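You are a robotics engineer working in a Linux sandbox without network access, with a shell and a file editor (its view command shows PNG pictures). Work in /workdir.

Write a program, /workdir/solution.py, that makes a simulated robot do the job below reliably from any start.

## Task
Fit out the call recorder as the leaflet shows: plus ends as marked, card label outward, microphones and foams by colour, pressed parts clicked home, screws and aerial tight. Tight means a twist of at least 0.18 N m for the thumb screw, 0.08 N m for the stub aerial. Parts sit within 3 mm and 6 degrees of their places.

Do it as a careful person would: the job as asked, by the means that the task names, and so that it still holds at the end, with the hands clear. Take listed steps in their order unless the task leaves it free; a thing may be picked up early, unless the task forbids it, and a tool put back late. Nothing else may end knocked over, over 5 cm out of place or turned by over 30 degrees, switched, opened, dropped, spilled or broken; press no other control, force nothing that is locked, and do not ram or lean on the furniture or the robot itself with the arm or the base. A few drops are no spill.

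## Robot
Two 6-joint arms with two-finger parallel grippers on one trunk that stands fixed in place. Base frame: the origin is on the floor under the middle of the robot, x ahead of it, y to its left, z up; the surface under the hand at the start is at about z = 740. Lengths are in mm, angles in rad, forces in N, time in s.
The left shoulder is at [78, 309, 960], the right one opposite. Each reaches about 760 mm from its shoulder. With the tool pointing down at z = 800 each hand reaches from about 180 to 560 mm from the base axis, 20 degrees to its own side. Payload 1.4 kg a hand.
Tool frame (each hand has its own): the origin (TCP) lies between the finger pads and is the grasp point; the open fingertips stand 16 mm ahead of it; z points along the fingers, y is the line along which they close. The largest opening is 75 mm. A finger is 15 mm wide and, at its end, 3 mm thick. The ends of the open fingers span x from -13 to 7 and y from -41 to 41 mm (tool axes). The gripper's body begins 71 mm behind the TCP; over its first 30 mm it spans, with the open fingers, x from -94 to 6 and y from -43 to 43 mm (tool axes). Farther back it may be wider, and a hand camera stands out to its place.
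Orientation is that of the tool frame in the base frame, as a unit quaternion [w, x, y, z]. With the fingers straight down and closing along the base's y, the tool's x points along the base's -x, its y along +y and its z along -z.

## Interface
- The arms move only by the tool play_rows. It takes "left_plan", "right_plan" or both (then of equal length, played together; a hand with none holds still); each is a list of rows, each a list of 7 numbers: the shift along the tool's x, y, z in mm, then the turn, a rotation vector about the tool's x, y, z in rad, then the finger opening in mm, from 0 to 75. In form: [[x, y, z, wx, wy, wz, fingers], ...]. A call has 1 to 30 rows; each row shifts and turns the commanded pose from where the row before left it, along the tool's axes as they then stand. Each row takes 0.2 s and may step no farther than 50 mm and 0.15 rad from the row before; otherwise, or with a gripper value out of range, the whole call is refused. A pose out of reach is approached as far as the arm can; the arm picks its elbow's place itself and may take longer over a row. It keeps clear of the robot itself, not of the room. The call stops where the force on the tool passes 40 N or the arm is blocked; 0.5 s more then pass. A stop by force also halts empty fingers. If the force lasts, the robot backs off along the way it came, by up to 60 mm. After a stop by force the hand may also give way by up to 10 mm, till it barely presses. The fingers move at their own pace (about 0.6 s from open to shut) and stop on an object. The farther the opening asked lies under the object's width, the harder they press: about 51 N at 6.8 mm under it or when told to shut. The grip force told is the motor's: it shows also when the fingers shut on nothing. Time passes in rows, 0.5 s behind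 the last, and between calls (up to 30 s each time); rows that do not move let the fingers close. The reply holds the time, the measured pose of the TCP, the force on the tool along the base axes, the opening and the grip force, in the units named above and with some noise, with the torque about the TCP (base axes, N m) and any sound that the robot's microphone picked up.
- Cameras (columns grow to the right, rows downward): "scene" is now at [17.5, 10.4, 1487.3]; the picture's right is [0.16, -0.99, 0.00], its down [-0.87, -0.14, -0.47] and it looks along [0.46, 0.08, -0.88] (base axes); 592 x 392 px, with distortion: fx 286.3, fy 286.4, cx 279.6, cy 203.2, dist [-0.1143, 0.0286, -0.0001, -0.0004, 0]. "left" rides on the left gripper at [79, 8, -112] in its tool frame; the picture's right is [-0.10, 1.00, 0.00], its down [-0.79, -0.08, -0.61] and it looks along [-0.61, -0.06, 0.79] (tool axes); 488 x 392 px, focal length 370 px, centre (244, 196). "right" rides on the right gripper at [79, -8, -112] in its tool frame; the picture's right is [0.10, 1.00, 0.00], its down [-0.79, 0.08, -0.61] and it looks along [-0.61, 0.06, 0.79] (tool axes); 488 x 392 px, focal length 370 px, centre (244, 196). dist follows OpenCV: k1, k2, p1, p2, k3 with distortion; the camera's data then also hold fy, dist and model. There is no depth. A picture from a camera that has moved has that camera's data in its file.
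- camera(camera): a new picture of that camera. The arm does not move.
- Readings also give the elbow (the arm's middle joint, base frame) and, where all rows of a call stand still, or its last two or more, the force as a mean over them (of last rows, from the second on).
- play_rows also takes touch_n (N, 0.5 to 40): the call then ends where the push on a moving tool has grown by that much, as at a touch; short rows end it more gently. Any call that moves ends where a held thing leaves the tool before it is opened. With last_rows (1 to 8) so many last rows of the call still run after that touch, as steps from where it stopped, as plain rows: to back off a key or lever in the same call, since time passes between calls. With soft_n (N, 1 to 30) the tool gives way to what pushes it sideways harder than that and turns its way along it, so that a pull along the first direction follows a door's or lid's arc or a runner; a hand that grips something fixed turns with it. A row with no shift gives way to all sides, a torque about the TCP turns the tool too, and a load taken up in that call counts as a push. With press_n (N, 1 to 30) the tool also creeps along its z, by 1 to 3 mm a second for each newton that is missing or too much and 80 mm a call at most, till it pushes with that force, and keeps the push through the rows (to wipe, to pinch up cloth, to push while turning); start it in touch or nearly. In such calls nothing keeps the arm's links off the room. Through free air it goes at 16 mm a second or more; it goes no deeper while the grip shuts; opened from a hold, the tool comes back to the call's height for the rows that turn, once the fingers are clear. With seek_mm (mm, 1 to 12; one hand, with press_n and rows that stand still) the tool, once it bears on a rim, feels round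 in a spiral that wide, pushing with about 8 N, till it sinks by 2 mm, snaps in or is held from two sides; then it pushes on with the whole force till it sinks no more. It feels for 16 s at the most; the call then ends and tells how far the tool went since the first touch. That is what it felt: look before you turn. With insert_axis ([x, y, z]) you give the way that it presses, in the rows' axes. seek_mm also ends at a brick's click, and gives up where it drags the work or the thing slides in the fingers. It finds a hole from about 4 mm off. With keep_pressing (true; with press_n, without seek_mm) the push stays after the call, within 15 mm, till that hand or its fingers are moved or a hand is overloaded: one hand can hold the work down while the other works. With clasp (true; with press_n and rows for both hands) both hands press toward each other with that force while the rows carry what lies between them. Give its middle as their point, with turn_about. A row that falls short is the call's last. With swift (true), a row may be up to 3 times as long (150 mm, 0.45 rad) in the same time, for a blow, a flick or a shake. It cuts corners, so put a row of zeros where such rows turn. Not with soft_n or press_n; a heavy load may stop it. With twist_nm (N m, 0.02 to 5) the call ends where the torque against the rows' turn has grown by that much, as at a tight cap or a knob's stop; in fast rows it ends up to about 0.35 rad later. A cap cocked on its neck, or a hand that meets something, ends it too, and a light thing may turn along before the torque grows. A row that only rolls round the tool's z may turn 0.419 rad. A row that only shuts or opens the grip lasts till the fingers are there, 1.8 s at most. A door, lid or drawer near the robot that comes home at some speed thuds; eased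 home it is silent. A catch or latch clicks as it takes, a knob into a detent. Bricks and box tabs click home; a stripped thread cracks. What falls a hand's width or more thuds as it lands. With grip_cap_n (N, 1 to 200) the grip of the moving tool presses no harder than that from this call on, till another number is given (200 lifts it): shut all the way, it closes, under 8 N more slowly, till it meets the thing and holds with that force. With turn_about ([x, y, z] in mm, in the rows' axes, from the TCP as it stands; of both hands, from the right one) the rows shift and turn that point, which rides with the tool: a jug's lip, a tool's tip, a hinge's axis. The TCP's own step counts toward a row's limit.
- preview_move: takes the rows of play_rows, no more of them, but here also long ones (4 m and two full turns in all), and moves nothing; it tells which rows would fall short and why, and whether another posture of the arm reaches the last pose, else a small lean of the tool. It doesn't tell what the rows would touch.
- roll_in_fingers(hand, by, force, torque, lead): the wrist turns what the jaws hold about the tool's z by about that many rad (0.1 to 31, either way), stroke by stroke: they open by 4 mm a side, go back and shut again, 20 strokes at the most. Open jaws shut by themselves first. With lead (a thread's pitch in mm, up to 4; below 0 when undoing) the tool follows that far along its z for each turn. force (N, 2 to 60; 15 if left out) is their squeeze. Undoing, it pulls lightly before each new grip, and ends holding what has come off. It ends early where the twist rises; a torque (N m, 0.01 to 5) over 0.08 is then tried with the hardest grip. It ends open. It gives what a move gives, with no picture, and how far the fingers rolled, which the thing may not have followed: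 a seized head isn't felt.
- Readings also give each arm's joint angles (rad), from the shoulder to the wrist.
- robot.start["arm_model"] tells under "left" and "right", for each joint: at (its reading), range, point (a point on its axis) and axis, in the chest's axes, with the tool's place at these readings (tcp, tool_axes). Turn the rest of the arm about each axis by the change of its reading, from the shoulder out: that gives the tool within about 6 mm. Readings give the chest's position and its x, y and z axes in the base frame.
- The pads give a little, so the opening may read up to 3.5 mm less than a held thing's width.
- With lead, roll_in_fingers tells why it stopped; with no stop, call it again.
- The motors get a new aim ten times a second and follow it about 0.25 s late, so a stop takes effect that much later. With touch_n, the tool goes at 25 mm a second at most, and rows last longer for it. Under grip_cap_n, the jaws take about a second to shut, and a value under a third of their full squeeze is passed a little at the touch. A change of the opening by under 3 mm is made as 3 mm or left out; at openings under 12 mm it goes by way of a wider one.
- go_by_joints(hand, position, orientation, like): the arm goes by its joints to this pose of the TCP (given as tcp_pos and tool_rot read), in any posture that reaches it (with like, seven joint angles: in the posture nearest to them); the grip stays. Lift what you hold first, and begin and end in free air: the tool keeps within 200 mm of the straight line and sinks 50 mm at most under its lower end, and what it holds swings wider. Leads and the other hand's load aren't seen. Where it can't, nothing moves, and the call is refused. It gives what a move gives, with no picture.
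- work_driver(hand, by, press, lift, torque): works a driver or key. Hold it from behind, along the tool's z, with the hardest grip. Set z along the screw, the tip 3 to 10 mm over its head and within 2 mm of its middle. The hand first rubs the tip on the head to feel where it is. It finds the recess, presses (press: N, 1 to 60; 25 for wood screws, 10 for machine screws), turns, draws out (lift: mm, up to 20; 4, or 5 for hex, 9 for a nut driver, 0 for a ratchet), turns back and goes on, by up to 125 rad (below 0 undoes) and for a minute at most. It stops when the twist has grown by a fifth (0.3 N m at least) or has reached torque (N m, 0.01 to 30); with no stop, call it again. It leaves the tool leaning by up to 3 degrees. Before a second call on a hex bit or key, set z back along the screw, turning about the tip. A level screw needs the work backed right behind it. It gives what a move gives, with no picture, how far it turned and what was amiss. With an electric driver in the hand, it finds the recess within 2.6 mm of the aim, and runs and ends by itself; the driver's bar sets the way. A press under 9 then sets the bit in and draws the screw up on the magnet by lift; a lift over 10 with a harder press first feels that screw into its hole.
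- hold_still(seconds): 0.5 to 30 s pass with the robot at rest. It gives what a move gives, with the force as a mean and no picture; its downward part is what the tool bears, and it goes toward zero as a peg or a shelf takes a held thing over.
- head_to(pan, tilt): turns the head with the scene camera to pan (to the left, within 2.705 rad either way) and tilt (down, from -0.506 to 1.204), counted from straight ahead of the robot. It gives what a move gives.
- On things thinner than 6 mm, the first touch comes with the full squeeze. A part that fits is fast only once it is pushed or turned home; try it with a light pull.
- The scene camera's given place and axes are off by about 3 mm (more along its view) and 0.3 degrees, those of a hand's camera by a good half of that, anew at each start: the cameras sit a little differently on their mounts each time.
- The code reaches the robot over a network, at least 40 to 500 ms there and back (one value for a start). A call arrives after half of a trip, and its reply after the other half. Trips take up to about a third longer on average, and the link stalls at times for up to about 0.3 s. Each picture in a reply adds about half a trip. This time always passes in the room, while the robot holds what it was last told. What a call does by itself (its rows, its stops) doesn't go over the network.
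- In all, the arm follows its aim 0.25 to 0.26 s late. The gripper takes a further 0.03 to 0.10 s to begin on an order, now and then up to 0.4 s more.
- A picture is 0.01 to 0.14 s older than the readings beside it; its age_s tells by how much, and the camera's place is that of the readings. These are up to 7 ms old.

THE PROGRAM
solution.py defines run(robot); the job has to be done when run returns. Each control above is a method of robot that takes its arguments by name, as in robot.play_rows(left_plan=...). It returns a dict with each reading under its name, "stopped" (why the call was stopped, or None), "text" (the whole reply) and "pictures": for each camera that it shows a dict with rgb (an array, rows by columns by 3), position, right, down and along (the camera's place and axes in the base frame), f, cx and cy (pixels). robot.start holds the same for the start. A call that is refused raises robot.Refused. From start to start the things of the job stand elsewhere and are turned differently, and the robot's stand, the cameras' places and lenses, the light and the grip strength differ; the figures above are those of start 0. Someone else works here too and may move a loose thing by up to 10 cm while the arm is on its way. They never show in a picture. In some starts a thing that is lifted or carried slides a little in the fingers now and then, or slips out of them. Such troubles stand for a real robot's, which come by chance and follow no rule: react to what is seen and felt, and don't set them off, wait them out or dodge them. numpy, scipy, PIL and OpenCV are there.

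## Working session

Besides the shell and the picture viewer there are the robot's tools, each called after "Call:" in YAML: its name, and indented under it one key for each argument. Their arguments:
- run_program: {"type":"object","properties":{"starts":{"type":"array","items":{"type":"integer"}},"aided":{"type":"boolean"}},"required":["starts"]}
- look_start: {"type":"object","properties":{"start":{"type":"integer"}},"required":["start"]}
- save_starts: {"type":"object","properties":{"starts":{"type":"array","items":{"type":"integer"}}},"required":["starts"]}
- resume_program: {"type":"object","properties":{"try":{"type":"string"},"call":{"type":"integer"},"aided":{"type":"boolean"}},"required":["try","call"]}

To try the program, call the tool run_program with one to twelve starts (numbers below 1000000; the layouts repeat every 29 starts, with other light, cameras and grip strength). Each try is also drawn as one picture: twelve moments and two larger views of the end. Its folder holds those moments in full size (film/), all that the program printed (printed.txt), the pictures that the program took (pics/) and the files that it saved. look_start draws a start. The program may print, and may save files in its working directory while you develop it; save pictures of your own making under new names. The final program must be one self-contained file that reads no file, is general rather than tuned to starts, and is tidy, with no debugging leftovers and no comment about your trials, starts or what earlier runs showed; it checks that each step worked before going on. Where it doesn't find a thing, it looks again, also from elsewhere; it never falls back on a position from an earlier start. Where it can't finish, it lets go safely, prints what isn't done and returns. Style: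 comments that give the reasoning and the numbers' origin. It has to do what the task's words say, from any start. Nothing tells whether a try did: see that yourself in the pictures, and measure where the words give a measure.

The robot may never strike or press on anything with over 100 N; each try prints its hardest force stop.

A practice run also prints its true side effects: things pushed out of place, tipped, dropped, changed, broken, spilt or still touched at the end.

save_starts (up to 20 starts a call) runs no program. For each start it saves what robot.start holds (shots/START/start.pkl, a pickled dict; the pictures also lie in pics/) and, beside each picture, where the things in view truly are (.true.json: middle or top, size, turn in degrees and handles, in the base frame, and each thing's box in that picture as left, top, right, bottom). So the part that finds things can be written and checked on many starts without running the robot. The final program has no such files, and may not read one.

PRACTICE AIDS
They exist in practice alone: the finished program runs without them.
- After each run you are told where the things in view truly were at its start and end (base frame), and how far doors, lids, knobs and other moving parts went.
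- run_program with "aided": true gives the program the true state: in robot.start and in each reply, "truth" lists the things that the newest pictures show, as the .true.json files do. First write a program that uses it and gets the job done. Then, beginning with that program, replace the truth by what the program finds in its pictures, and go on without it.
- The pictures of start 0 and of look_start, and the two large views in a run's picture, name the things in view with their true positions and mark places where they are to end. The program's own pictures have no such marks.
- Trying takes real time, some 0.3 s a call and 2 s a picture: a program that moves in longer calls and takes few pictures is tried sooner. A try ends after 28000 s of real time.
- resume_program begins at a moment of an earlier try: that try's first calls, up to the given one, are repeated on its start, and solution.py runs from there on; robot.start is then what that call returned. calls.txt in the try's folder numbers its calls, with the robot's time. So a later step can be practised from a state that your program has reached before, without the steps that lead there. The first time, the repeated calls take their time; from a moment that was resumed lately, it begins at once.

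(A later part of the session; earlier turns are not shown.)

```bash
cd /workdir/dev; cat p4_arm.py
```

```text
from p3_vision import *


def log(*a):  # DEV
    pass  # DEV


# --------------------------------------------------------------------- arm
# Joint angles q are counted from the posture with the upper arm upright and
# the tool straight down; the lengths are those of robot.start["arm_model"].
HALF = np.pi / 2
LOW = np.array([-2.58, -1.536, 0.035 - HALF, -1.536 - HALF, -1.536, -2.059])
HIGH = np.array([2.58, 2.059, 3.054 - HALF, 1.536 - HALF, 1.536, 2.059])
LINKS = [(Z, (0, 0, 0)), (Y, (20, 0, 0)), (Y, (0, 0, 264)), (Y, (245, 0, 60)), (X, (0, 0, -74)), (Z, (0, 0, 0))]
DOWN = turn(np.pi * Y)
FLANGE = DOWN @ shift(44, 0, 166.3)
FOREARM, BEND = np.hypot(245, 60), np.arctan2(245, 60)
# The hand cameras' mean places on the tool; each start's own is measured.
MOUNT = {"left": shift(78.55, 8.07, -110.89) @ turn((-0.4940, -0.5450, 1.6024)),
         "right": shift(79.19, -7.81, -111.47) @ turn((-0.5327, -0.4831, 1.4159))}
# Measured on the joints: stiffness in N mm / rad; the lag behind the command that
# friction causes, its scatter, and half the play between motor and link, in rad.
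STIFF = np.array([80, 80, 80, 10, 10, 10]) * 1e3
DRAG = np.array([5.5, 19, 14, 12, 12, 10]) * 1e-3
SCATTER = np.array([2.2, 5, 5, 4, 3.5, 3.5]) * 1e-3
PLAY = np.array([3, 0, 0, 0, 1.5, 1.5]) * 1e-3
# What a fit of joint offsets and the foot's place leaves over, in mm and rad.
STRAY = np.repeat([0.6, 0.003], 3)
JOINT_SETS = [np.flatnonzero([k >> j & 1 for j in range(6)]) for k in range(1, 64)]


def chain(q):
    """The six joints' frames and the tool's, seen from the arm's foot."""
    frames, T = [], np.eye(4)
    for (axis, offset), angle in zip(LINKS, q):
        step = turn(axis * angle)
        step[:3, 3] = offset
        T = T @ step
        frames.append(T)
    return frames + [T @ FLANGE]


def angles(T):
    """The inverse of chain() with the elbow up; None out of reach."""
    wrist = T[:3, 3] - T[:3, :3] @ (44, 0, 166.3)
    swing = np.arctan2(wrist[1], wrist[0])
    M = (turn(-swing * Z) @ T @ DOWN)[:3, :3]
    pitch = np.arctan2(M[0, 2], M[2, 2])
    x, z = np.hypot(*wrist[:2]) - 20 + 74 * np.sin(pitch), wrist[2] + 74 * np.cos(pitch)
    cos = (x * x + z * z - 264 ** 2 - FOREARM ** 2) / (2 * 264 * FOREARM)
    if abs(cos) > 1:
        return None
    elbow = np.arccos(cos)
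    shoulder = np.arctan2(x, z) - np.arctan2(FOREARM * np.sin(elbow), 264 + FOREARM * cos)
    return np.array([swing, shoulder, elbow - BEND, pitch - shoulder - elbow + BEND,
                     np.arcsin(min(max(-M[1, 2], -1), 1)), np.arctan2(M[1, 0], M[1, 1])])


def slack(q):
    """How far a posture is from the joints' ends and from the stretched elbow."""
    return float(min((q - LOW).min(), (HIGH - q).min(), q[2] + BEND - 0.15))


def jacobian(frames, point):
    """Shift of a point, and the turn, for each joint (base axes)."""
    axes = np.array([F[:3, :3] @ axis for F, (axis, _) in zip(frames, LINKS)])
    return np.vstack([np.cross(axes, point - np.array([F[:3, 3] for F in frames[:6]])).T, axes.T])


def finger_balls():
    """Balls (x, y, z, radius) that fill the finger on the +y side when shut."""
    balls = []
    for z in (14.8, 10, 5, 0, -6, -13, -21, -30, -40, -50, -60):
        far, inner, outer = (np.interp(z, SECTIONS[:, 0], SECTIONS[:, k]) for k in (1, 2, 3))
        r = (outer - inner) / 2
        balls += [(x, inner + r, z, r) for x in np.linspace(far + r, 6.4 - r, int((6.4 - far) / (4 + r)) + 1)]
    return np.array(balls)


FINGER = finger_balls()
PALM = np.array([(x, y, -86, 15) for x in (-79, -56, -33, -9) for y in (-29, -10, 10, 29)]
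                + [(x, y, z, 4) for x in (-90, 2) for y in np.linspace(-40, 40, 7) for z in (-75, -97)]
                + [(x, y, z, r) for x, z, r in ((-86, -67, 7), (-74, -56, 6)) for y in np.linspace(-36, 36, 7)]     # a rack
                + [(-44, 0, z, 34) for z in (-115, -140, -166)]
                + [(x, 0, -124, 10) for x in range(-5, 80, 14)]       # the camera's stalk
                + [(86, 0, -122, 26)], float)                         # the camera, on either hand


def hand_balls(opening):
    finger = FINGER + (0, opening / 2, 0, 0)
    return np.vstack([finger, finger * (1, -1, 1, 1), PALM])


def moved(T, balls):
    return np.c_[apply(T, balls[:, :3]), balls[:, 3]]


def read_pose(reply, name):
    T = shift(reply[name + "_tcp_pos"])
    T[:3, :3] = Rotation.from_quat(np.roll(reply[name + "_tool_rot"], -1)).as_matrix()
    return T


def camera_pose(picture):
    return frame(picture["right"], picture["along"], picture["position"])


class Obstacles:
    """Boxes and cylinders, as (pose, half sizes, is round), and the table."""

    def __init__(self, solids, balls=None):
        self.poses = np.array([s[0] for s in solids]).reshape(-1, 4, 4)
        self.half = np.array([s[1] for s in solids], float).reshape(-1, 3)
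        self.round = np.array([s[2] for s in solids], bool)
        self.span = np.einsum("kij,kj->ki", np.abs(self.poses[:, :3, :3]), self.half)
        self.balls = balls      # the other arm

    def distances(self, balls, far=30.0, table=True):
        """Each ball's distance from the nearest obstacle, `far` at most."""
        p, r = balls[:, :3], balls[:, 3]
        out = np.minimum(p[:, 2] - TABLE, far + r) if table else far + r
        close = (np.abs(p[:, None] - self.poses[:, :3, 3]) < self.span + (r + far)[:, None, None]).all(-1)
        i, k = np.nonzero(close)
        local = np.abs(np.einsum("ni,nij->nj", p[i] - self.poses[k, :3, 3], self.poses[k, :3, :3]))
        local[:, 0] = np.where(self.round[k], np.hypot(local[:, 0], local[:, 1]), local[:, 0])
        local[self.round[k], 1] = -1e3
        d = local - self.half[k]
        np.minimum.at(out, i, np.sqrt((np.maximum(d, 0) ** 2).sum(1)) + np.minimum(d.max(1, initial=-1e3), 0))
        if self.balls is not None:
            # The robot keeps its arms apart by itself; 20 mm more spares it that.
            big = np.flatnonzero(r > 12)
            apart = np.linalg.norm(p[big, None] - self.balls[:, :3], axis=-1) - self.balls[:, 3]
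            out[big] = np.minimum(out[big], apart.min(1) - 20)
        return out - r

    def clearance(self, balls, **options):
        return float(self.distances(balls, **options).min())


class Belief:
    """A Kalman filter over the errors of arms, cameras and things. Each look
    ties a thing to a camera, and so mends both by what is least sure."""

    def __init__(self):
        self.cov, self.nodes = np.zeros((0, 0)), []

    def add(self, node, spread):
        node.slot = slice(len(self.cov), len(self.cov) + len(spread))
        self.cov = np.pad(self.cov, (0, len(spread)))
        self.nodes.append(node)
        self.reset(node.slot, spread)

    def reset(self, slot, spread):
        self.cov[slot] = self.cov[:, slot] = 0
        self.loosen(slot, spread)

    def loosen(self, slot, spread):
        self.cov[slot, slot] += np.diag(np.square(spread))

    def update(self, A, S, x, C):
        """A maps the errors to a motion of covariance S, which was found to be x with covariance C."""
        K = self.cov @ A.T @ np.linalg.inv(S)
        self.cov -= K @ (S - C) @ K.T
        self.cov = (self.cov + self.cov.T) / 2
        for node in self.nodes:
            node.correct(K[node.slot] @ x)


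class Body:
    """A thing or the head's camera. It lies at `local` on its parent: the
    base (None), another thing or a hand."""

    def __init__(self, belief, name, kind=None):
        self.belief, self.name, self.kind = belief, name, kind
        self.parent, self.local = None, np.eye(4)
        self.known = self.sure = self.fitted = False        # sure: a hand's camera has seen it there
        self.unseen = None      # which spots of the table are still to be searched for it
        belief.add(self, np.zeros(6))

    @property
    def base(self):
        return np.eye(4) if self.parent is None else self.parent.pose

    @property
    def pose(self):
        return self.base @ self.local

    @property
    def centre(self):
        return apply(self.pose, self.kind.middle if self.kind else np.zeros(3))

    @property
    def item(self):
        """Its mesh and pose, as it is to be drawn."""
        return isinstance(self.parent, Arm) and self.kind.dented or self.kind.mesh, self.pose

    def rides(self, other):
        return self.parent is other or (isinstance(self.parent, Body) and self.parent.rides(other))

    def put(self, pose, spread, parent=None):
        """Sets the pose, with its scatter in the parent's axes."""
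        self.parent, self.known = parent, True
        self.local = inv(self.base) @ pose
        self.belief.reset(self.slot, spread)

    def motion(self, point):
        """How each error of the filter moves a point of this body."""
        A = np.zeros((6, len(self.belief.cov))) if self.parent is None else self.parent.motion(point)
        A[:, self.slot] = lever(self.base, self.centre, point)
        return A

    def correct(self, x):
        self.local = about(apply(self.local, self.kind.middle if self.kind else np.zeros(3)), x) @ self.local


class Arm:
    """One arm. All poses are true ones: the readings' errors (an offset on each
    joint, a misplaced foot and a stray rest at the tool) are measured by eye."""

    def __init__(self, robot, belief, name):
        self.robot, self.belief, self.name = robot, belief, name
        self.side = 1 if name == "left" else -1
        self.stand = shift(60, 300 * self.side, 960)
        self.error = np.zeros(18)
        belief.add(self, np.r_[[0.015, 0.015, 0.015, 0.035, 0.035, 0.04], [5] * 3, [0.01] * 3, STRAY])
        self.correct(self.error)
        self.mount = MOUNT[name]
        self.q = np.zeros(6)
        self.drag, self.bias = DRAG.copy(), np.zeros(6)     # each joint's lag is learnt: bias +- drag
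        self.heard = ""
        self.load, self.load_at = np.zeros(3), np.zeros(3)      # the force it is to exert, and where on the tool
        self.take(robot.start)
        self.grip = min(self.width, 75)
        self.aim = self.motors.copy()           # the commanded joint angles

    def correct(self, x):
        self.error = self.error + x
        self.foot, self.stray = self.stand @ nudge(self.error[6:12]), nudge(self.error[12:])

    def motion(self, point):
        frames, A = self.frames(self.q), np.zeros((6, len(self.belief.cov)))
        A[:, self.slot] = np.hstack([jacobian(frames, point), lever(self.foot, self.foot[:3, 3], point),
                                     lever(frames[-1], frames[-1][:3, 3], point)])
        return A

    def take(self, reply):
        s, a = self.side, np.radians(np.degrees(reply[self.name + "_joint angles"]).round(1))
        self.weigh(np.array([-s * a[0], a[1], a[3] - HALF, a[4] - HALF, s * (a[5] - HALF), s * a[6]]),
                   read_pose(reply, self.name))
        self.width = reply[self.name + "_grip_width"]
        self.reply = reply

    def weigh(self, q, read):
        """The angles come in steps of 0.1 degrees (0.6 mrad of error), the tool's
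        place to 0.1 mm and its turn to 0.8 mrad; all are weighed together."""
        frames = [self.stand @ F for F in chain(q)]
        T = frames[-1]
        J, noise = jacobian(frames, T[:3, 3]), np.diag((np.repeat([0.1, 8e-4], 3) / 6e-4) ** 2)
        self.motors = q + J.T @ np.linalg.solve(J @ J.T + noise, np.r_[(read - T)[:3, 3], rotvec(read @ inv(T))])
        q = np.clip(self.q, self.motors - PLAY, self.motors + PLAY)
        # The stray error and the bias belong to a posture, so they fade as the arm moves on.
        keep, part = np.exp(-norm(q - self.q) / 0.7), slice(self.slot.stop - 6, self.slot.stop)
        self.belief.cov[part] *= keep
        self.belief.cov[:, part] *= keep
        self.belief.loosen(part, STRAY * np.sqrt(1 - keep ** 2))
        self.correct(np.r_[np.zeros(12), (keep - 1) * self.error[12:]])
        self.q, self.bias = q, self.bias * keep

    def frames(self, q):
        frames = [self.foot @ F for F in chain(q + self.error[:6])]
        return frames[:6] + [frames[6] @ self.stray]

    @property
    def pose(self):
        return self.frames(self.q)[-1]

    @property
    def told(self):
        """The tool's pose as the robot itself reckons it."""
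        return self.stand @ chain(self.motors)[-1]

    def solve(self, T, margin=0.07):
        """The readings that put the tool at T, if it can go there."""
        q = angles(inv(self.foot) @ T @ inv(self.stray))
        if q is None or slack(q) < margin or slack(q - self.error[:6]) < margin:
            return None
        return q - self.error[:6]

    def balls(self, q, hand):
        """The arm as balls, given those that ride on the tool."""
        frames = self.frames(q)
        shoulder, elbow, wrist, bend = (frames[k][:3, 3] for k in (1, 2, 3, 4))
        along = np.linspace(0.2, 1, 5)[:, None]
        links = np.vstack([shoulder + (elbow - shoulder) * along, elbow + (wrist - elbow) * along,
                           bend + 40 * frames[3][:3, 0]])
        return np.vstack([moved(frames[-1], hand), np.c_[links, np.full(len(links), 46)]])

    def play(self, aims, **options):
        """Sends commanded joint angles as rows, cut to the rows' limits."""
        rows, last = [], self.aim
        T = chain(last)[-1]
        for aim in aims:
            # A command beyond the joints' ends would be cut short, and the count of rows lost.
            aim = np.clip(aim, np.maximum(LOW + 0.01, [-9, -9, 0.1 - BEND, -9, -9, -9]), HIGH - 0.01)
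            n = int(np.abs(aim - last).max() / 0.12) + 1
            while True:
                poses = [chain(last + (aim - last) * k / n)[-1] for k in range(1, n + 1)]
                steps = [gap(A, B) for A, B in zip([T] + poses, poses)]
                if all(norm(s[:3]) < 48 and norm(s[3:]) < 0.145 for s in steps):
                    break
                n += 1
            rows += [[*map(float, s), float(self.grip)] for s in steps]
            last, T = aim, poses[-1]
        self.aim = last.copy()
        for k in range(0, len(rows), 30):
            self.take(self.robot.play_rows(**{self.name + "_plan": rows[k:k + 30]}, **options))
            self.heard += self.reply["text"]
            if self.reply["stopped"]:
                self.aim = self.motors.copy()       # as the robot has it after a stop
                return False
            if "out of reach" in self.reply["text"]:
                self.resync()
                self.reply["stopped"] = "a row fell short"
                return False
        return True

    def resync(self):
        """Rows are relative, so where the command isn't known it is set anew."""
        T = self.told
        self.aim = self.motors.copy()
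        self.take(self.robot.go_by_joints(hand=self.name, position=T[:3, 3].tolist(),
                                          orientation=np.roll(Rotation.from_matrix(T[:3, :3]).as_quat(), 1).tolist()))

    def sag(self, q):
        """What the command must lead by, friction aside, for the joints to bear the load."""
        frames = self.frames(q)
        return self.bias + self.load @ jacobian(frames, apply(frames[-1], self.load_at))[:3] / STIFF

    def follow(self, path, rest=2, **options):
        """Goes along joint angles, leading each joint by its friction."""
        aims, last, full = [], self.q, self.drag + PLAY
        lead = np.clip(self.aim - self.q - self.sag(self.q), -full, full)
        for q in path:
            lead = np.where(np.abs(q - last) > 1e-3, np.sign(q - last) * full, lead)
            aims.append(q + lead + self.sag(q))
            last = q
        return self.play(aims + aims[-1:] * rest, **options)

    def step(self, joints, moves):
        """Moves these joints alone. The others are eased toward the middle of their friction, which holds them."""
        sag = self.sag(self.q)
        aim = self.motors + sag + np.clip(self.aim - self.motors - sag, -0.4 * self.drag, 0.4 * self.drag)
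        aim[joints] = (self.q + sag)[joints] + moves + np.sign(moves) * (self.drag + PLAY)[joints]
        return self.play([aim] * 3)

    def trim(self, tip, goal, within, tries=8, drift=(0, 0)):
        """Brings the tool's point `tip` to where it is at the pose `goal`, within so much sideways
        (of a line that drifts by `drift` for each mm down), in height, in tilt and in yaw. The joints
        stick and slip, so each try moves only those that will do and that scatter least.
        Returns the last miss, in units of `within`."""
        scale = np.eye(6)
        scale[:2, 2] = drift
        scale /= np.array(within)[[0, 0, 1, 2, 2, 3], None]

        def size(e):
            return max(norm(e[:2]), abs(e[2]), norm(e[3:5]), abs(e[5]))

        stuck = 0
        for k in range(tries + 1):
            frames = self.frames(self.q)
            point = apply(frames[-1], tip)
            miss = scale @ np.r_[apply(goal, tip) - point, rotvec(goal @ inv(frames[-1]))]
            log("   trim", miss / np.diag(scale) * (1, 1, 1, 1e3, 1e3, 1e3), self.bias * 1e3)  # DEV
            if size(miss) < 1 or k == tries:
                break
            J, options = scale @ jacobian(frames, point), []
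            for joints in JOINT_SETS:
                moves = np.linalg.lstsq(J[:, joints], miss, rcond=None)[0]
                rest = size(miss - J[:, joints] @ moves)
                options.append((30 * max(rest - 0.8, 0) + rest + norm(J[:, joints] * SCATTER[joints]) + 5 * norm(moves), joints, moves))
            _, joints, moves = min(options, key=lambda o: o[0])
            log("     move", joints + 1, moves * 1e3)  # DEV
            before, ways = self.motors, np.sign(moves)
            if np.abs(moves).max() > 0.15 or stuck > 2 or not self.step(joints, moves):
                break
            # A hand that stays far off, try after try, rests on something.
            stuck = stuck + 1 if norm(self.motors - before) < 0.15 * norm(moves) and norm(moves) > 0.02 else 0
            late = (self.aim - self.motors - self.sag(self.q))[joints] - ways * self.drag[joints]
            late = np.clip(late + 4e-3 * ways * (np.abs(self.motors - before)[joints] < 1e-3), -0.01, 0.01)
            self.bias[joints] += 0.35 * late
            self.drag[joints] = np.clip(self.drag[joints] + 0.12 * ways * late, 0.6 * DRAG[joints], 1.5 * DRAG[joints])
        return size(miss)

    def arc(self, tip):
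        """Where the point `tip` goes, and the shoulder's turn, for each mm that the shoulder alone lowers it."""
        frames = self.frames(self.q)
        way = jacobian(frames, apply(frames[-1], tip))[:3, 1]
        return way / -way[2], 1 / -way[2]

    def dip(self, tip, depth):
        """Lowers the hand by the shoulder alone, which keeps the other joints where they were trimmed."""
        return self.step([1], depth * self.arc(tip)[1])

    def bear(self, tip, q, forces):
        """Stays at the angles q and pushes down at `tip` with each force in turn. Every joint
        gets just the lead that its share of the force needs, so nothing is shoved sideways."""
        frames = self.frames(q)
        share = -jacobian(frames, apply(frames[-1], tip))[2] / STIFF
        return self.play([q + self.sag(q) + share * f + np.clip(share * f, -DRAG, DRAG) * [0, 1, 1, 0, 0, 0] for f in forces])

    def line(self, T, step=15.0):
        """Joint angles along the straight way to T; None if it leaves the reach."""
        start = self.pose
        way = gap(start, T)
        n = int(max(norm(way[:3]) / step, norm(way[3:]) / 0.08)) + 1
        path = [self.solve(start @ nudge(way * k / n), 0.02) for k in range(1, n + 1)]
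        return None if any(q is None for q in path) else path

    def set_grip(self, opening, **options):
        self.grip = opening
        return self.play([self.aim], **options)
```

```bash
cd /workdir/dev; cat p5_world.py
```

```text
from p4_arm import *

# ------------------------------------------------------------------- world
HEAD_TILT = 1.03        # with it the head's camera sees the table from edge to edge
RESTING = np.array([1, 1, 0.02, 0.001, 0.001, 0.012])       # scatter of a thing on a level top, for each mm sideways


class World:
    """What the robot believes of the room, and how it looks at it."""

    def __init__(self, robot):
        self.robot, self.belief = robot, Belief()
        self.arms = [Arm(robot, self.belief, name) for name in ("left", "right")]
        self.head = Body(self.belief, "head")
        self.told_head = camera_pose(robot.start["pictures"]["scene"])
        self.head.put(self.told_head, np.repeat([3.5, 0.005], 3))
        self.table = self.spots = None      # two opposite corners, and points all over it
        self.gains = {}
        self.things = []
        # They are looked for in this order: large and plain things first.
        self.case, self.lid = self.add("case", CASE), self.add("lid", LID)
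        self.board, self.block = self.add("board", BOARD), self.add("block", BLOCK)
        self.leaflet = self.add("leaflet", LEAFLET)
        self.foams = {c: self.add(c + " foam", kind) for c, kind in FOAMS.items()}
        self.microphones = {c: self.add(c + " microphone", kind) for c, kind in MICROPHONES.items()}
        self.cells = [self.add(f"cell {k + 1}", CELL) for k in range(4)]
        self.aerial = self.add("aerial", AERIAL)
        self.screws = [self.add(f"screw {k + 1}", SCREW) for k in range(2)]
        self.card, self.drier = self.add("card", CARD), self.add("drier", DRIER)
        for arm in self.arms:
            self.measure_mount(arm, robot.start["pictures"][arm.name])

    def add(self, name, kind):
        self.things.append(Body(self.belief, name, kind))
        return self.things[-1]

    def known(self, but=()):
        return [b for b in self.things if b.known and b not in but]

    def items(self, but=()):
        return [b.item for b in self.known(but)]

    def other(self, arm):
        return self.arms[arm is self.arms[0]]

    def held(self, arm):
        return next((b for b in self.things if b.parent is arm), None)

    def inside(self, points):
        """How far points lie inside the table's edge."""
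        return np.minimum(points[..., :2] - self.table[0], self.table[1] - points[..., :2]).min(-1)

    def ground(self, points, but=()):
        """The height of the top that lies under each point."""
        points = np.atleast_2d(points)
        z = np.full(len(points), TABLE)
        for b in self.known(but):
            for pose, half, _ in b.kind.solids if b.kind.big and b is not self.leaflet else ():
                if half[0] > 100 and half[1] > 15:
                    T = b.pose @ pose
                    over = (np.abs(apply(inv(T), points)[:, :2]) < half[:2]).all(1)
                    z[over] = np.maximum(z[over], T[2, 3] + half[2])
        return z

    # ---------------------------------------------------------- pictures
    def measure_mount(self, arm, picture):
        """Finds the camera's place on the hand from the fingers' outlines. It
        differs from the mean by about 1 mm, 2 mm along the view, and 2 mrad."""
        rgb = picture["rgb"].astype(np.float32)
        rgb *= PAINTS[MAT] / np.percentile(rgb.reshape(-1, 3), 70, axis=0).astype(np.float32)
        view = View(rgb, picture["f"], (picture["cx"] - 0.5, picture["cy"] - 0.5), MOUNT[arm.name])
        items = hand_meshes(arm.side, arm.width)
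        prior, x = np.diag(np.array([1, 1, 2.2, 0.0025, 0.0025, 0.0025]) ** -2.0), np.zeros(6)
        for reach, blur in ((12, 6), (8, 3), (6, 2), (4, 1.4), (3, 1), (3, 0.8)):
            view.pose, H, g = MOUNT[arm.name] @ nudge(x), prior.copy(), prior @ x
            for k in (0, 1):
                outline, local = Outline(view, items, k, most=300), inv(view.pose) @ items[k][1]
                outline.search(reach)
                now = outline.offsets(local)
                miss, weight = outline.match(now, blur)
                weight *= (np.linalg.norm(outline.step, axis=1) > 50) / (1 + blur ** 2)
                J = np.array([(outline.offsets(inv(nudge(d)) @ local) - now) / d.sum() for d in STEPS]).T
                H, g = H + J.T @ (J * weight[:, None]), g + J.T @ (weight * miss)
            x -= np.linalg.solve(H, g)
        arm.mount = MOUNT[arm.name] @ nudge(x)

    def look(self, carrier):
        """A new picture from an arm or the head, taken at rest."""
        if carrier is self.head:
            return self.view(carrier, self.robot.camera(camera="scene")["pictures"]["scene"])
        for _ in range(3):      # the joints creep on for about a second
            before, picture = carrier.told, self.robot.camera(camera=carrier.name)["pictures"][carrier.name]
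            carrier.take(self.robot.hold_still(seconds=0.5))
            log("still?", gap(before, carrier.told) * (1, 1, 1, 1e3, 1e3, 1e3))  # DEV
            if norm(gap(before, carrier.told)[:3]) < 0.5:
                break
        return self.view(carrier, picture)

    def view(self, carrier, picture):
        rgb, f = picture["rgb"].astype(np.float32), picture["f"]
        centre = np.array([picture["cx"], picture["cy"]]) - 0.5
        blind = np.zeros(rgb.shape[:2], np.uint8)
        if picture.get("dist") is not None:
            K = np.array([[f, 0, centre[0]], [0, picture["fy"], centre[1]], [0, 0, 1]])
            centre = centre + 30        # room for the corners, which the lens draws in
            maps = cv2.initUndistortRectifyMap(K, np.array(picture["dist"], float), None, np.array(
                [[f, 0, centre[0]], [0, f, centre[1]], [0, 0, 1]]), (rgb.shape[1] + 60, rgb.shape[0] + 60), cv2.CV_32FC1)
            rgb = np.maximum(cv2.remap(rgb, *maps, cv2.INTER_CUBIC, borderMode=cv2.BORDER_REPLICATE), 0)
            blind = cv2.remap(blind, *maps, cv2.INTER_NEAREST, borderValue=1)
        if carrier is self.head:
            told = camera_pose(picture)
            self.head.local, self.told_head = self.head.local @ inv(self.told_head) @ told, told
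        view = View(rgb, f, centre, None)
        view.carrier, view.blind = carrier, blind
        self.aim_view(view)
        for arm in self.arms:
            if arm is carrier:
                view.robot = [(mesh, inv(arm.mount) @ pose) for mesh, pose in hand_meshes(arm.side, arm.width)]
            else:
                balls = moved(inv(view.pose), arm.balls(arm.q, hand_balls(arm.width)))
                for ball in balls[balls[:, 2] > 40]:
                    u, v = np.clip(view.pixels(ball[:3]), -9999, 9999).astype(int)
                    cv2.circle(blind, (int(u), int(v)), int((1.25 * ball[3] + 8) * f / ball[2]) + 1, 1, -1)
        self.balance(view)
        return view

    def aim_view(self, view):
        view.pose = self.head.pose if view.carrier is self.head else view.carrier.pose @ view.carrier.mount

    def balance(self, view):
        """Scales the colours so that the bare table looks like MAT, and marks where the table is."""
        h, w = view.blind.shape
        spots = view.at_height(np.stack(np.meshgrid(np.arange(w), np.arange(h)), -1), TABLE)[..., :2]
        if self.table is None:
            bare = (np.abs(spots - (500, 0)) < (230, 520)).all(-1)      # within the arms' reach there is table
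        else:
            bare = view.table = self.inside(spots) > 0
        bare = bare & (view.blind == 0) & (Drawing(view, self.items()).owner == -1)
        if bare.sum() > 8000 or view.carrier not in self.gains:
            values = view.raw[bare if bare.sum() > 500 else view.blind == 0]
            level = values.sum(1)
            low, high = np.percentile(level, (40, 85))          # shadows and strays are left out
            self.gains[view.carrier] = PAINTS[MAT] / np.median(values[(level >= low) & (level <= high)], 0)
        view.develop(self.gains[view.carrier])
        if self.table is None:
            like = (misfit(cv2.blur(view.rgb, (3, 3)), MAT) < 0.8) & (view.blind == 0)
            like &= (np.abs(spots - (550, 0)) < (420, 720)).all(-1)
            like = cv2.morphologyEx(like.astype(np.uint8), cv2.MORPH_OPEN, np.ones((7, 7), np.uint8))
            _, labels, stats, _ = cv2.connectedComponentsWithStats(like)
            self.table = np.percentile(spots[labels == 1 + stats[1:, 4].argmax()], (0.1, 99.9), axis=0)
            spots = np.mgrid[150:850:50, -700:701:50, TABLE:TABLE + 1].reshape(3, -1).T
            self.spots = spots[self.inside(spots) > 10]
            self.spots[:, 2] += 15
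            self.balance(view)

    # ----------------------------------------------------------- measuring
    def doubt(self, view, body):
        """How the filter's errors move a body against a camera, and the covariance
        of that motion with what one look may be off by: some tenths of a pixel
        in an outline mislead most along the line of sight."""
        centre = body.centre
        A = body.motion(centre) - view.carrier.motion(centre)
        ray = centre - view.pose[:3, 3]
        pixel_size = norm(ray) / view.f
        noise = np.diag(np.repeat([0.3 * pixel_size, (0.35 if body.kind.big else 0.7) * pixel_size / body.kind.size], 3) ** 2)
        noise[:3, :3] += np.outer(ray, ray) * ((0.6 if body.kind.big else 0.7) * pixel_size / body.kind.size) ** 2
        return A, A @ self.belief.cov @ A.T + noise

    def sight(self, view, body, moved_by=0.0, enough=0.33):
        """Measures a body in a view; it may have slid by `moved_by` mm. Returns
        the share of its outline that was found, or 0 if that wasn't enough."""
        self.aim_view(view)
        group = [body] + [b for b in self.known() if b.rides(body)]
        moving, others = [b.item for b in group], self.items(group)
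        kept, best = self.belief.cov, None
        for slid in (0.0, moved_by) if moved_by else (0.0,):
            self.belief.cov = kept.copy()
            self.belief.loosen(body.slot, self.freedom(body) * slid)
            A, S = self.doubt(view, body)
            found = fit(view, moving, others, body.centre, S)
            if found and found[1] >= enough * (0.7 if body.kind.dented else 1):      # a foam's edges are faint
                x, support, H = found
                strain = x @ np.linalg.solve(S, x)
                # The nearer explanation stands unless it is strained or fits clearly worse.
                score = support - 0.004 * strain - 0.06 * (slid > 0)
                if best is None or score > best[0]:
                    best = score, support, self.belief.cov, (A, S, x, np.linalg.inv(np.linalg.inv(S) + H))
                if support > 0.72 and strain < 15:
                    break
        self.belief.cov = kept if best is None else best[2]
        if best is not None:
            self.belief.update(*best[3])
            self.aim_view(view)
        return 0.0 if best is None else best[1]

    def shares(self, view):
        """How much of each known thing a view should show, 0 to 1; nothing of small things far off."""
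        self.aim_view(view)
        things, owner, out = self.known(), Drawing(view, self.items()).owner, {}
        for body in things:
            local = apply(inv(view.pose) @ body.pose, body.kind.dots[0])
            uv = view.pixels(local)
            own = [k for k, b in enumerate(things) if b is body or b.rides(body)]
            out[body] = np.mean(((uv > 2) & (uv < view.size - 3)).all(1) & (local[:, 2] < (700 if body.kind.big else 480))
                                & (local[:, 2] > 40) & np.isin(pixel(owner, uv), own) & (pixel(view.blind, uv) == 0))
        return out

    def review(self, view):
        """Measures all that a hand's view should show, and searches it for what is missing."""
        shares = self.shares(view)
        for body in self.known([self.leaflet]):
            if shares[body] > (0.25 if body.kind.big else 0.55) and not (body.fitted and not body.kind.big):
                if self.sight(view, body, 3 if body.sure else 6, 0.4 if body.kind.big else 0.33):
                    body.sure = True
                elif shares[body] > (0.6 if body.kind.big else 0.7) and not (body.fitted or isinstance(body.parent, Arm)):
                    if not body.sure:
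                        self.lose(body)
                    body.sure = False
        for body in self.search(view, [b for b in self.things if not b.known and not b.kind.big]):
            if self.shares(view)[body] > 0.55:
                body.known = body.sure = bool(self.sight(view, body, 3))
        local = apply(inv(view.pose), self.spots)
        uv, drawing = view.pixels(local), Drawing(view, self.items())
        seen = (((uv > 25) & (uv < view.size - 25)).all(1) & (local[:, 2] > 0) & (local[:, 2] < 480)
                & (pixel(drawing.near, uv) * (local[:, 2] - 25) < 1) & (pixel(view.blind, uv) == 0))
        for body in self.things:
            body.unseen = (body.unseen | body.sure) & (~seen | body.known)

    def lose(self, body):
        """A thing isn't where it was thought to be; it may be anywhere."""
        log("lost", body.name)
        body.local, body.parent = body.pose, None
        body.known = body.sure = False

    def freedom(self, body, held=False):
        """How a body may shift and turn, in its parent's axes, for each mm that it slides."""
        if held or isinstance(body.parent, Arm):
            return np.array([1, 0.05, 1, 0.003, 0.04, 0.01])        # flat pads hold it in their plane
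        if body is self.leaflet:
            return np.array([2, 2, 0.5, 0.001, 0.004, 0.01])        # its stand isn't known exactly
        if body.kind.big:
            return RESTING * (1, 1, 1, 0.1, 0.1, 0.6)
        return np.array([1, 1, 0.15, 0.01, 0.01, 0.035])

    # ----------------------------------------------------------- searching
    def candidates(self, clues, body):
        """The likeliest ways for a body to rest in a view: [(score, mean, pose), ...]."""
        view, kind = clues.view, body.kind
        maps = clues.maps(kind)
        radius = kind.size * view.f / max(view.pose[2, 3] - TABLE, 60) * 0.85
        heat = cv2.GaussianBlur(np.maximum(maps[0].max(0), 0), (0, 0), 0.3 * radius)
        v, u = np.nonzero((heat >= cv2.dilate(heat, np.ones((5, 5), np.uint8))) & (heat > 0.04))
        seeds = np.c_[u, v][np.argsort(-heat[v, u])]
        seeds = seeds[:5 if kind.big else 16]
        spread = square(9) * 0.65 * radius
        uv, seed = (seeds[:, None] + spread).reshape(-1, 2), np.repeat(np.arange(len(seeds)), len(spread))
        levels = [TABLE] if kind.big else np.unique(np.r_[TABLE, self.ground(view.at_height(uv, TABLE + 25), [body]).round(1)])
        found = {}
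        for r, (tilt, height) in enumerate(kind.rests if len(uv) else ()):
            centres = np.vstack([view.at_height(uv, z + height) for z in levels])
            z = centres[:, 2] - height
            fits = kind.big | (np.abs(self.ground(centres, [body]) - z) < 0.2)
            if height < kind.length / 2 - 1 and not tilt:
                fits &= z > TABLE + 25          # sunk into a hole, which only the block and the case have
            centres, owner = centres[fits], np.tile(seed, len(levels))[fits]
            if body is self.leaflet:
                yaws = [0.0]                    # it faces the robot
            else:
                yaws = np.arange(0, 2 * np.pi / max(kind.turns, 1), np.pi / 8) if tilt or kind.turns else [0.0]
            for yaw in yaws if len(centres) else ():
                total = clues.weigh(kind, maps, turn(yaw * Z) @ turn(tilt * Y), centres, 2)[0]
                for s in np.unique(owner):
                    k = np.where(owner == s, total, -np.inf).argmax()
                    key = (s, r, len(yaws) > 1 and int(yaw / np.pi * 2 + 0.01))
                    if key not in found or total[k] > found[key][0]:
                        found[key] = total[k], centres[k], yaw, tilt
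        out = []
        for _, centre, yaw, tilt in sorted(found.values(), key=lambda f: -f[0])[:8]:
            for step in (1, 0.6, 0.35, 0.2, 0.1):
                centres = centre + np.c_[square(5) * kind.size * 0.2 * step, np.zeros(25)]
                tries = [(clues.weigh(kind, maps, turn(a * Z) @ turn(tilt * Y), centres), a)
                         for a in (yaw + step * np.array([0, -0.25, 0.25]) if tilt or kind.turns else [yaw])]
                (total, mean, _), yaw = max(tries, key=lambda t: t[0][0].max())
                centre = centres[total.argmax()]
            # Where it is a close call, a thing that can stand is taken to stand.
            out.append((total.max() * (1 if tilt else 1.1), mean[total.argmax()], shift(centre) @ turn(yaw * Z) @ turn(tilt * Y) @ shift(-kind.middle)))
        return sorted(out, key=lambda c: -c[0])

    def search(self, view, bodies):
        """Looks for unknown bodies anywhere in a view. Parts resemble each other,
        so whichever explains most takes its place first. Returns those found."""
        if not bodies:
            return []
        self.aim_view(view)
        clues, found = Clues(view, self.items(), 1 if view.carrier is self.head else 4), []
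        queue = [[np.inf, None, b] for b in bodies]
        while queue:
            # Large things come first and in their order, as the others lie on and behind them.
            entry = queue[0] if queue[0][2].kind.big else max(queue, key=lambda e: e[0])
            _, pose, body = entry
            if pose is None:
                score, mean, pose = (self.candidates(clues, body) or [(0, 0, None)])[0]
                for e in queue:
                    if e[2].kind is body.kind:
                        e[:2] = score, pose
                if mean < (0.5 if body.kind.big else 0.12):
                    queue = [e for e in queue if e[2].kind is not body.kind]
                continue
            queue = [[score, None, b] for score, _, b in queue if b is not body]
            self.anchor(view, body, pose)
            if body.kind.big:
                self.sight(view, body, enough=0.25)
            if body is self.lid:
                self.read_lid(view)
            clues.explain(self.items(), view.window(body.kind.mesh, body.pose, 6))
            found.append(body)
        return found

    def read_lid(self, view):
        """Only its lettering tells the lid's sides apart. The bold line is on its -y side."""
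        ink = []
        for y in (-34, 34):
            strip = apply(inv(view.pose) @ self.lid.pose, np.c_[square(40) * (70, 16) + (0, y), np.full(1600, 23)])
            grey = pixel(view.rgb.sum(-1), view.pixels(strip))
            ink.append(np.maximum(grey - np.median(grey), 0).mean())
        log("ink", ink)  # DEV
        if ink[1] > ink[0]:
            self.lid.local = self.lid.local @ turn(np.pi * Z)

    def anchor(self, view, body, pose):
        """Puts a body where a view shows it; sideways it shares that camera's errors."""
        body.put(pose, np.zeros(6))
        A = view.carrier.motion(body.centre) * np.array([1, 1, 0, 0, 0, 1])[:, None]
        cov = self.belief.cov
        cov[body.slot] = A @ cov
        cov[:, body.slot] = cov @ A.T
        self.belief.loosen(body.slot, self.freedom(body) * (2 + 0.005 * norm(body.centre - view.pose[:3, 3])))
```

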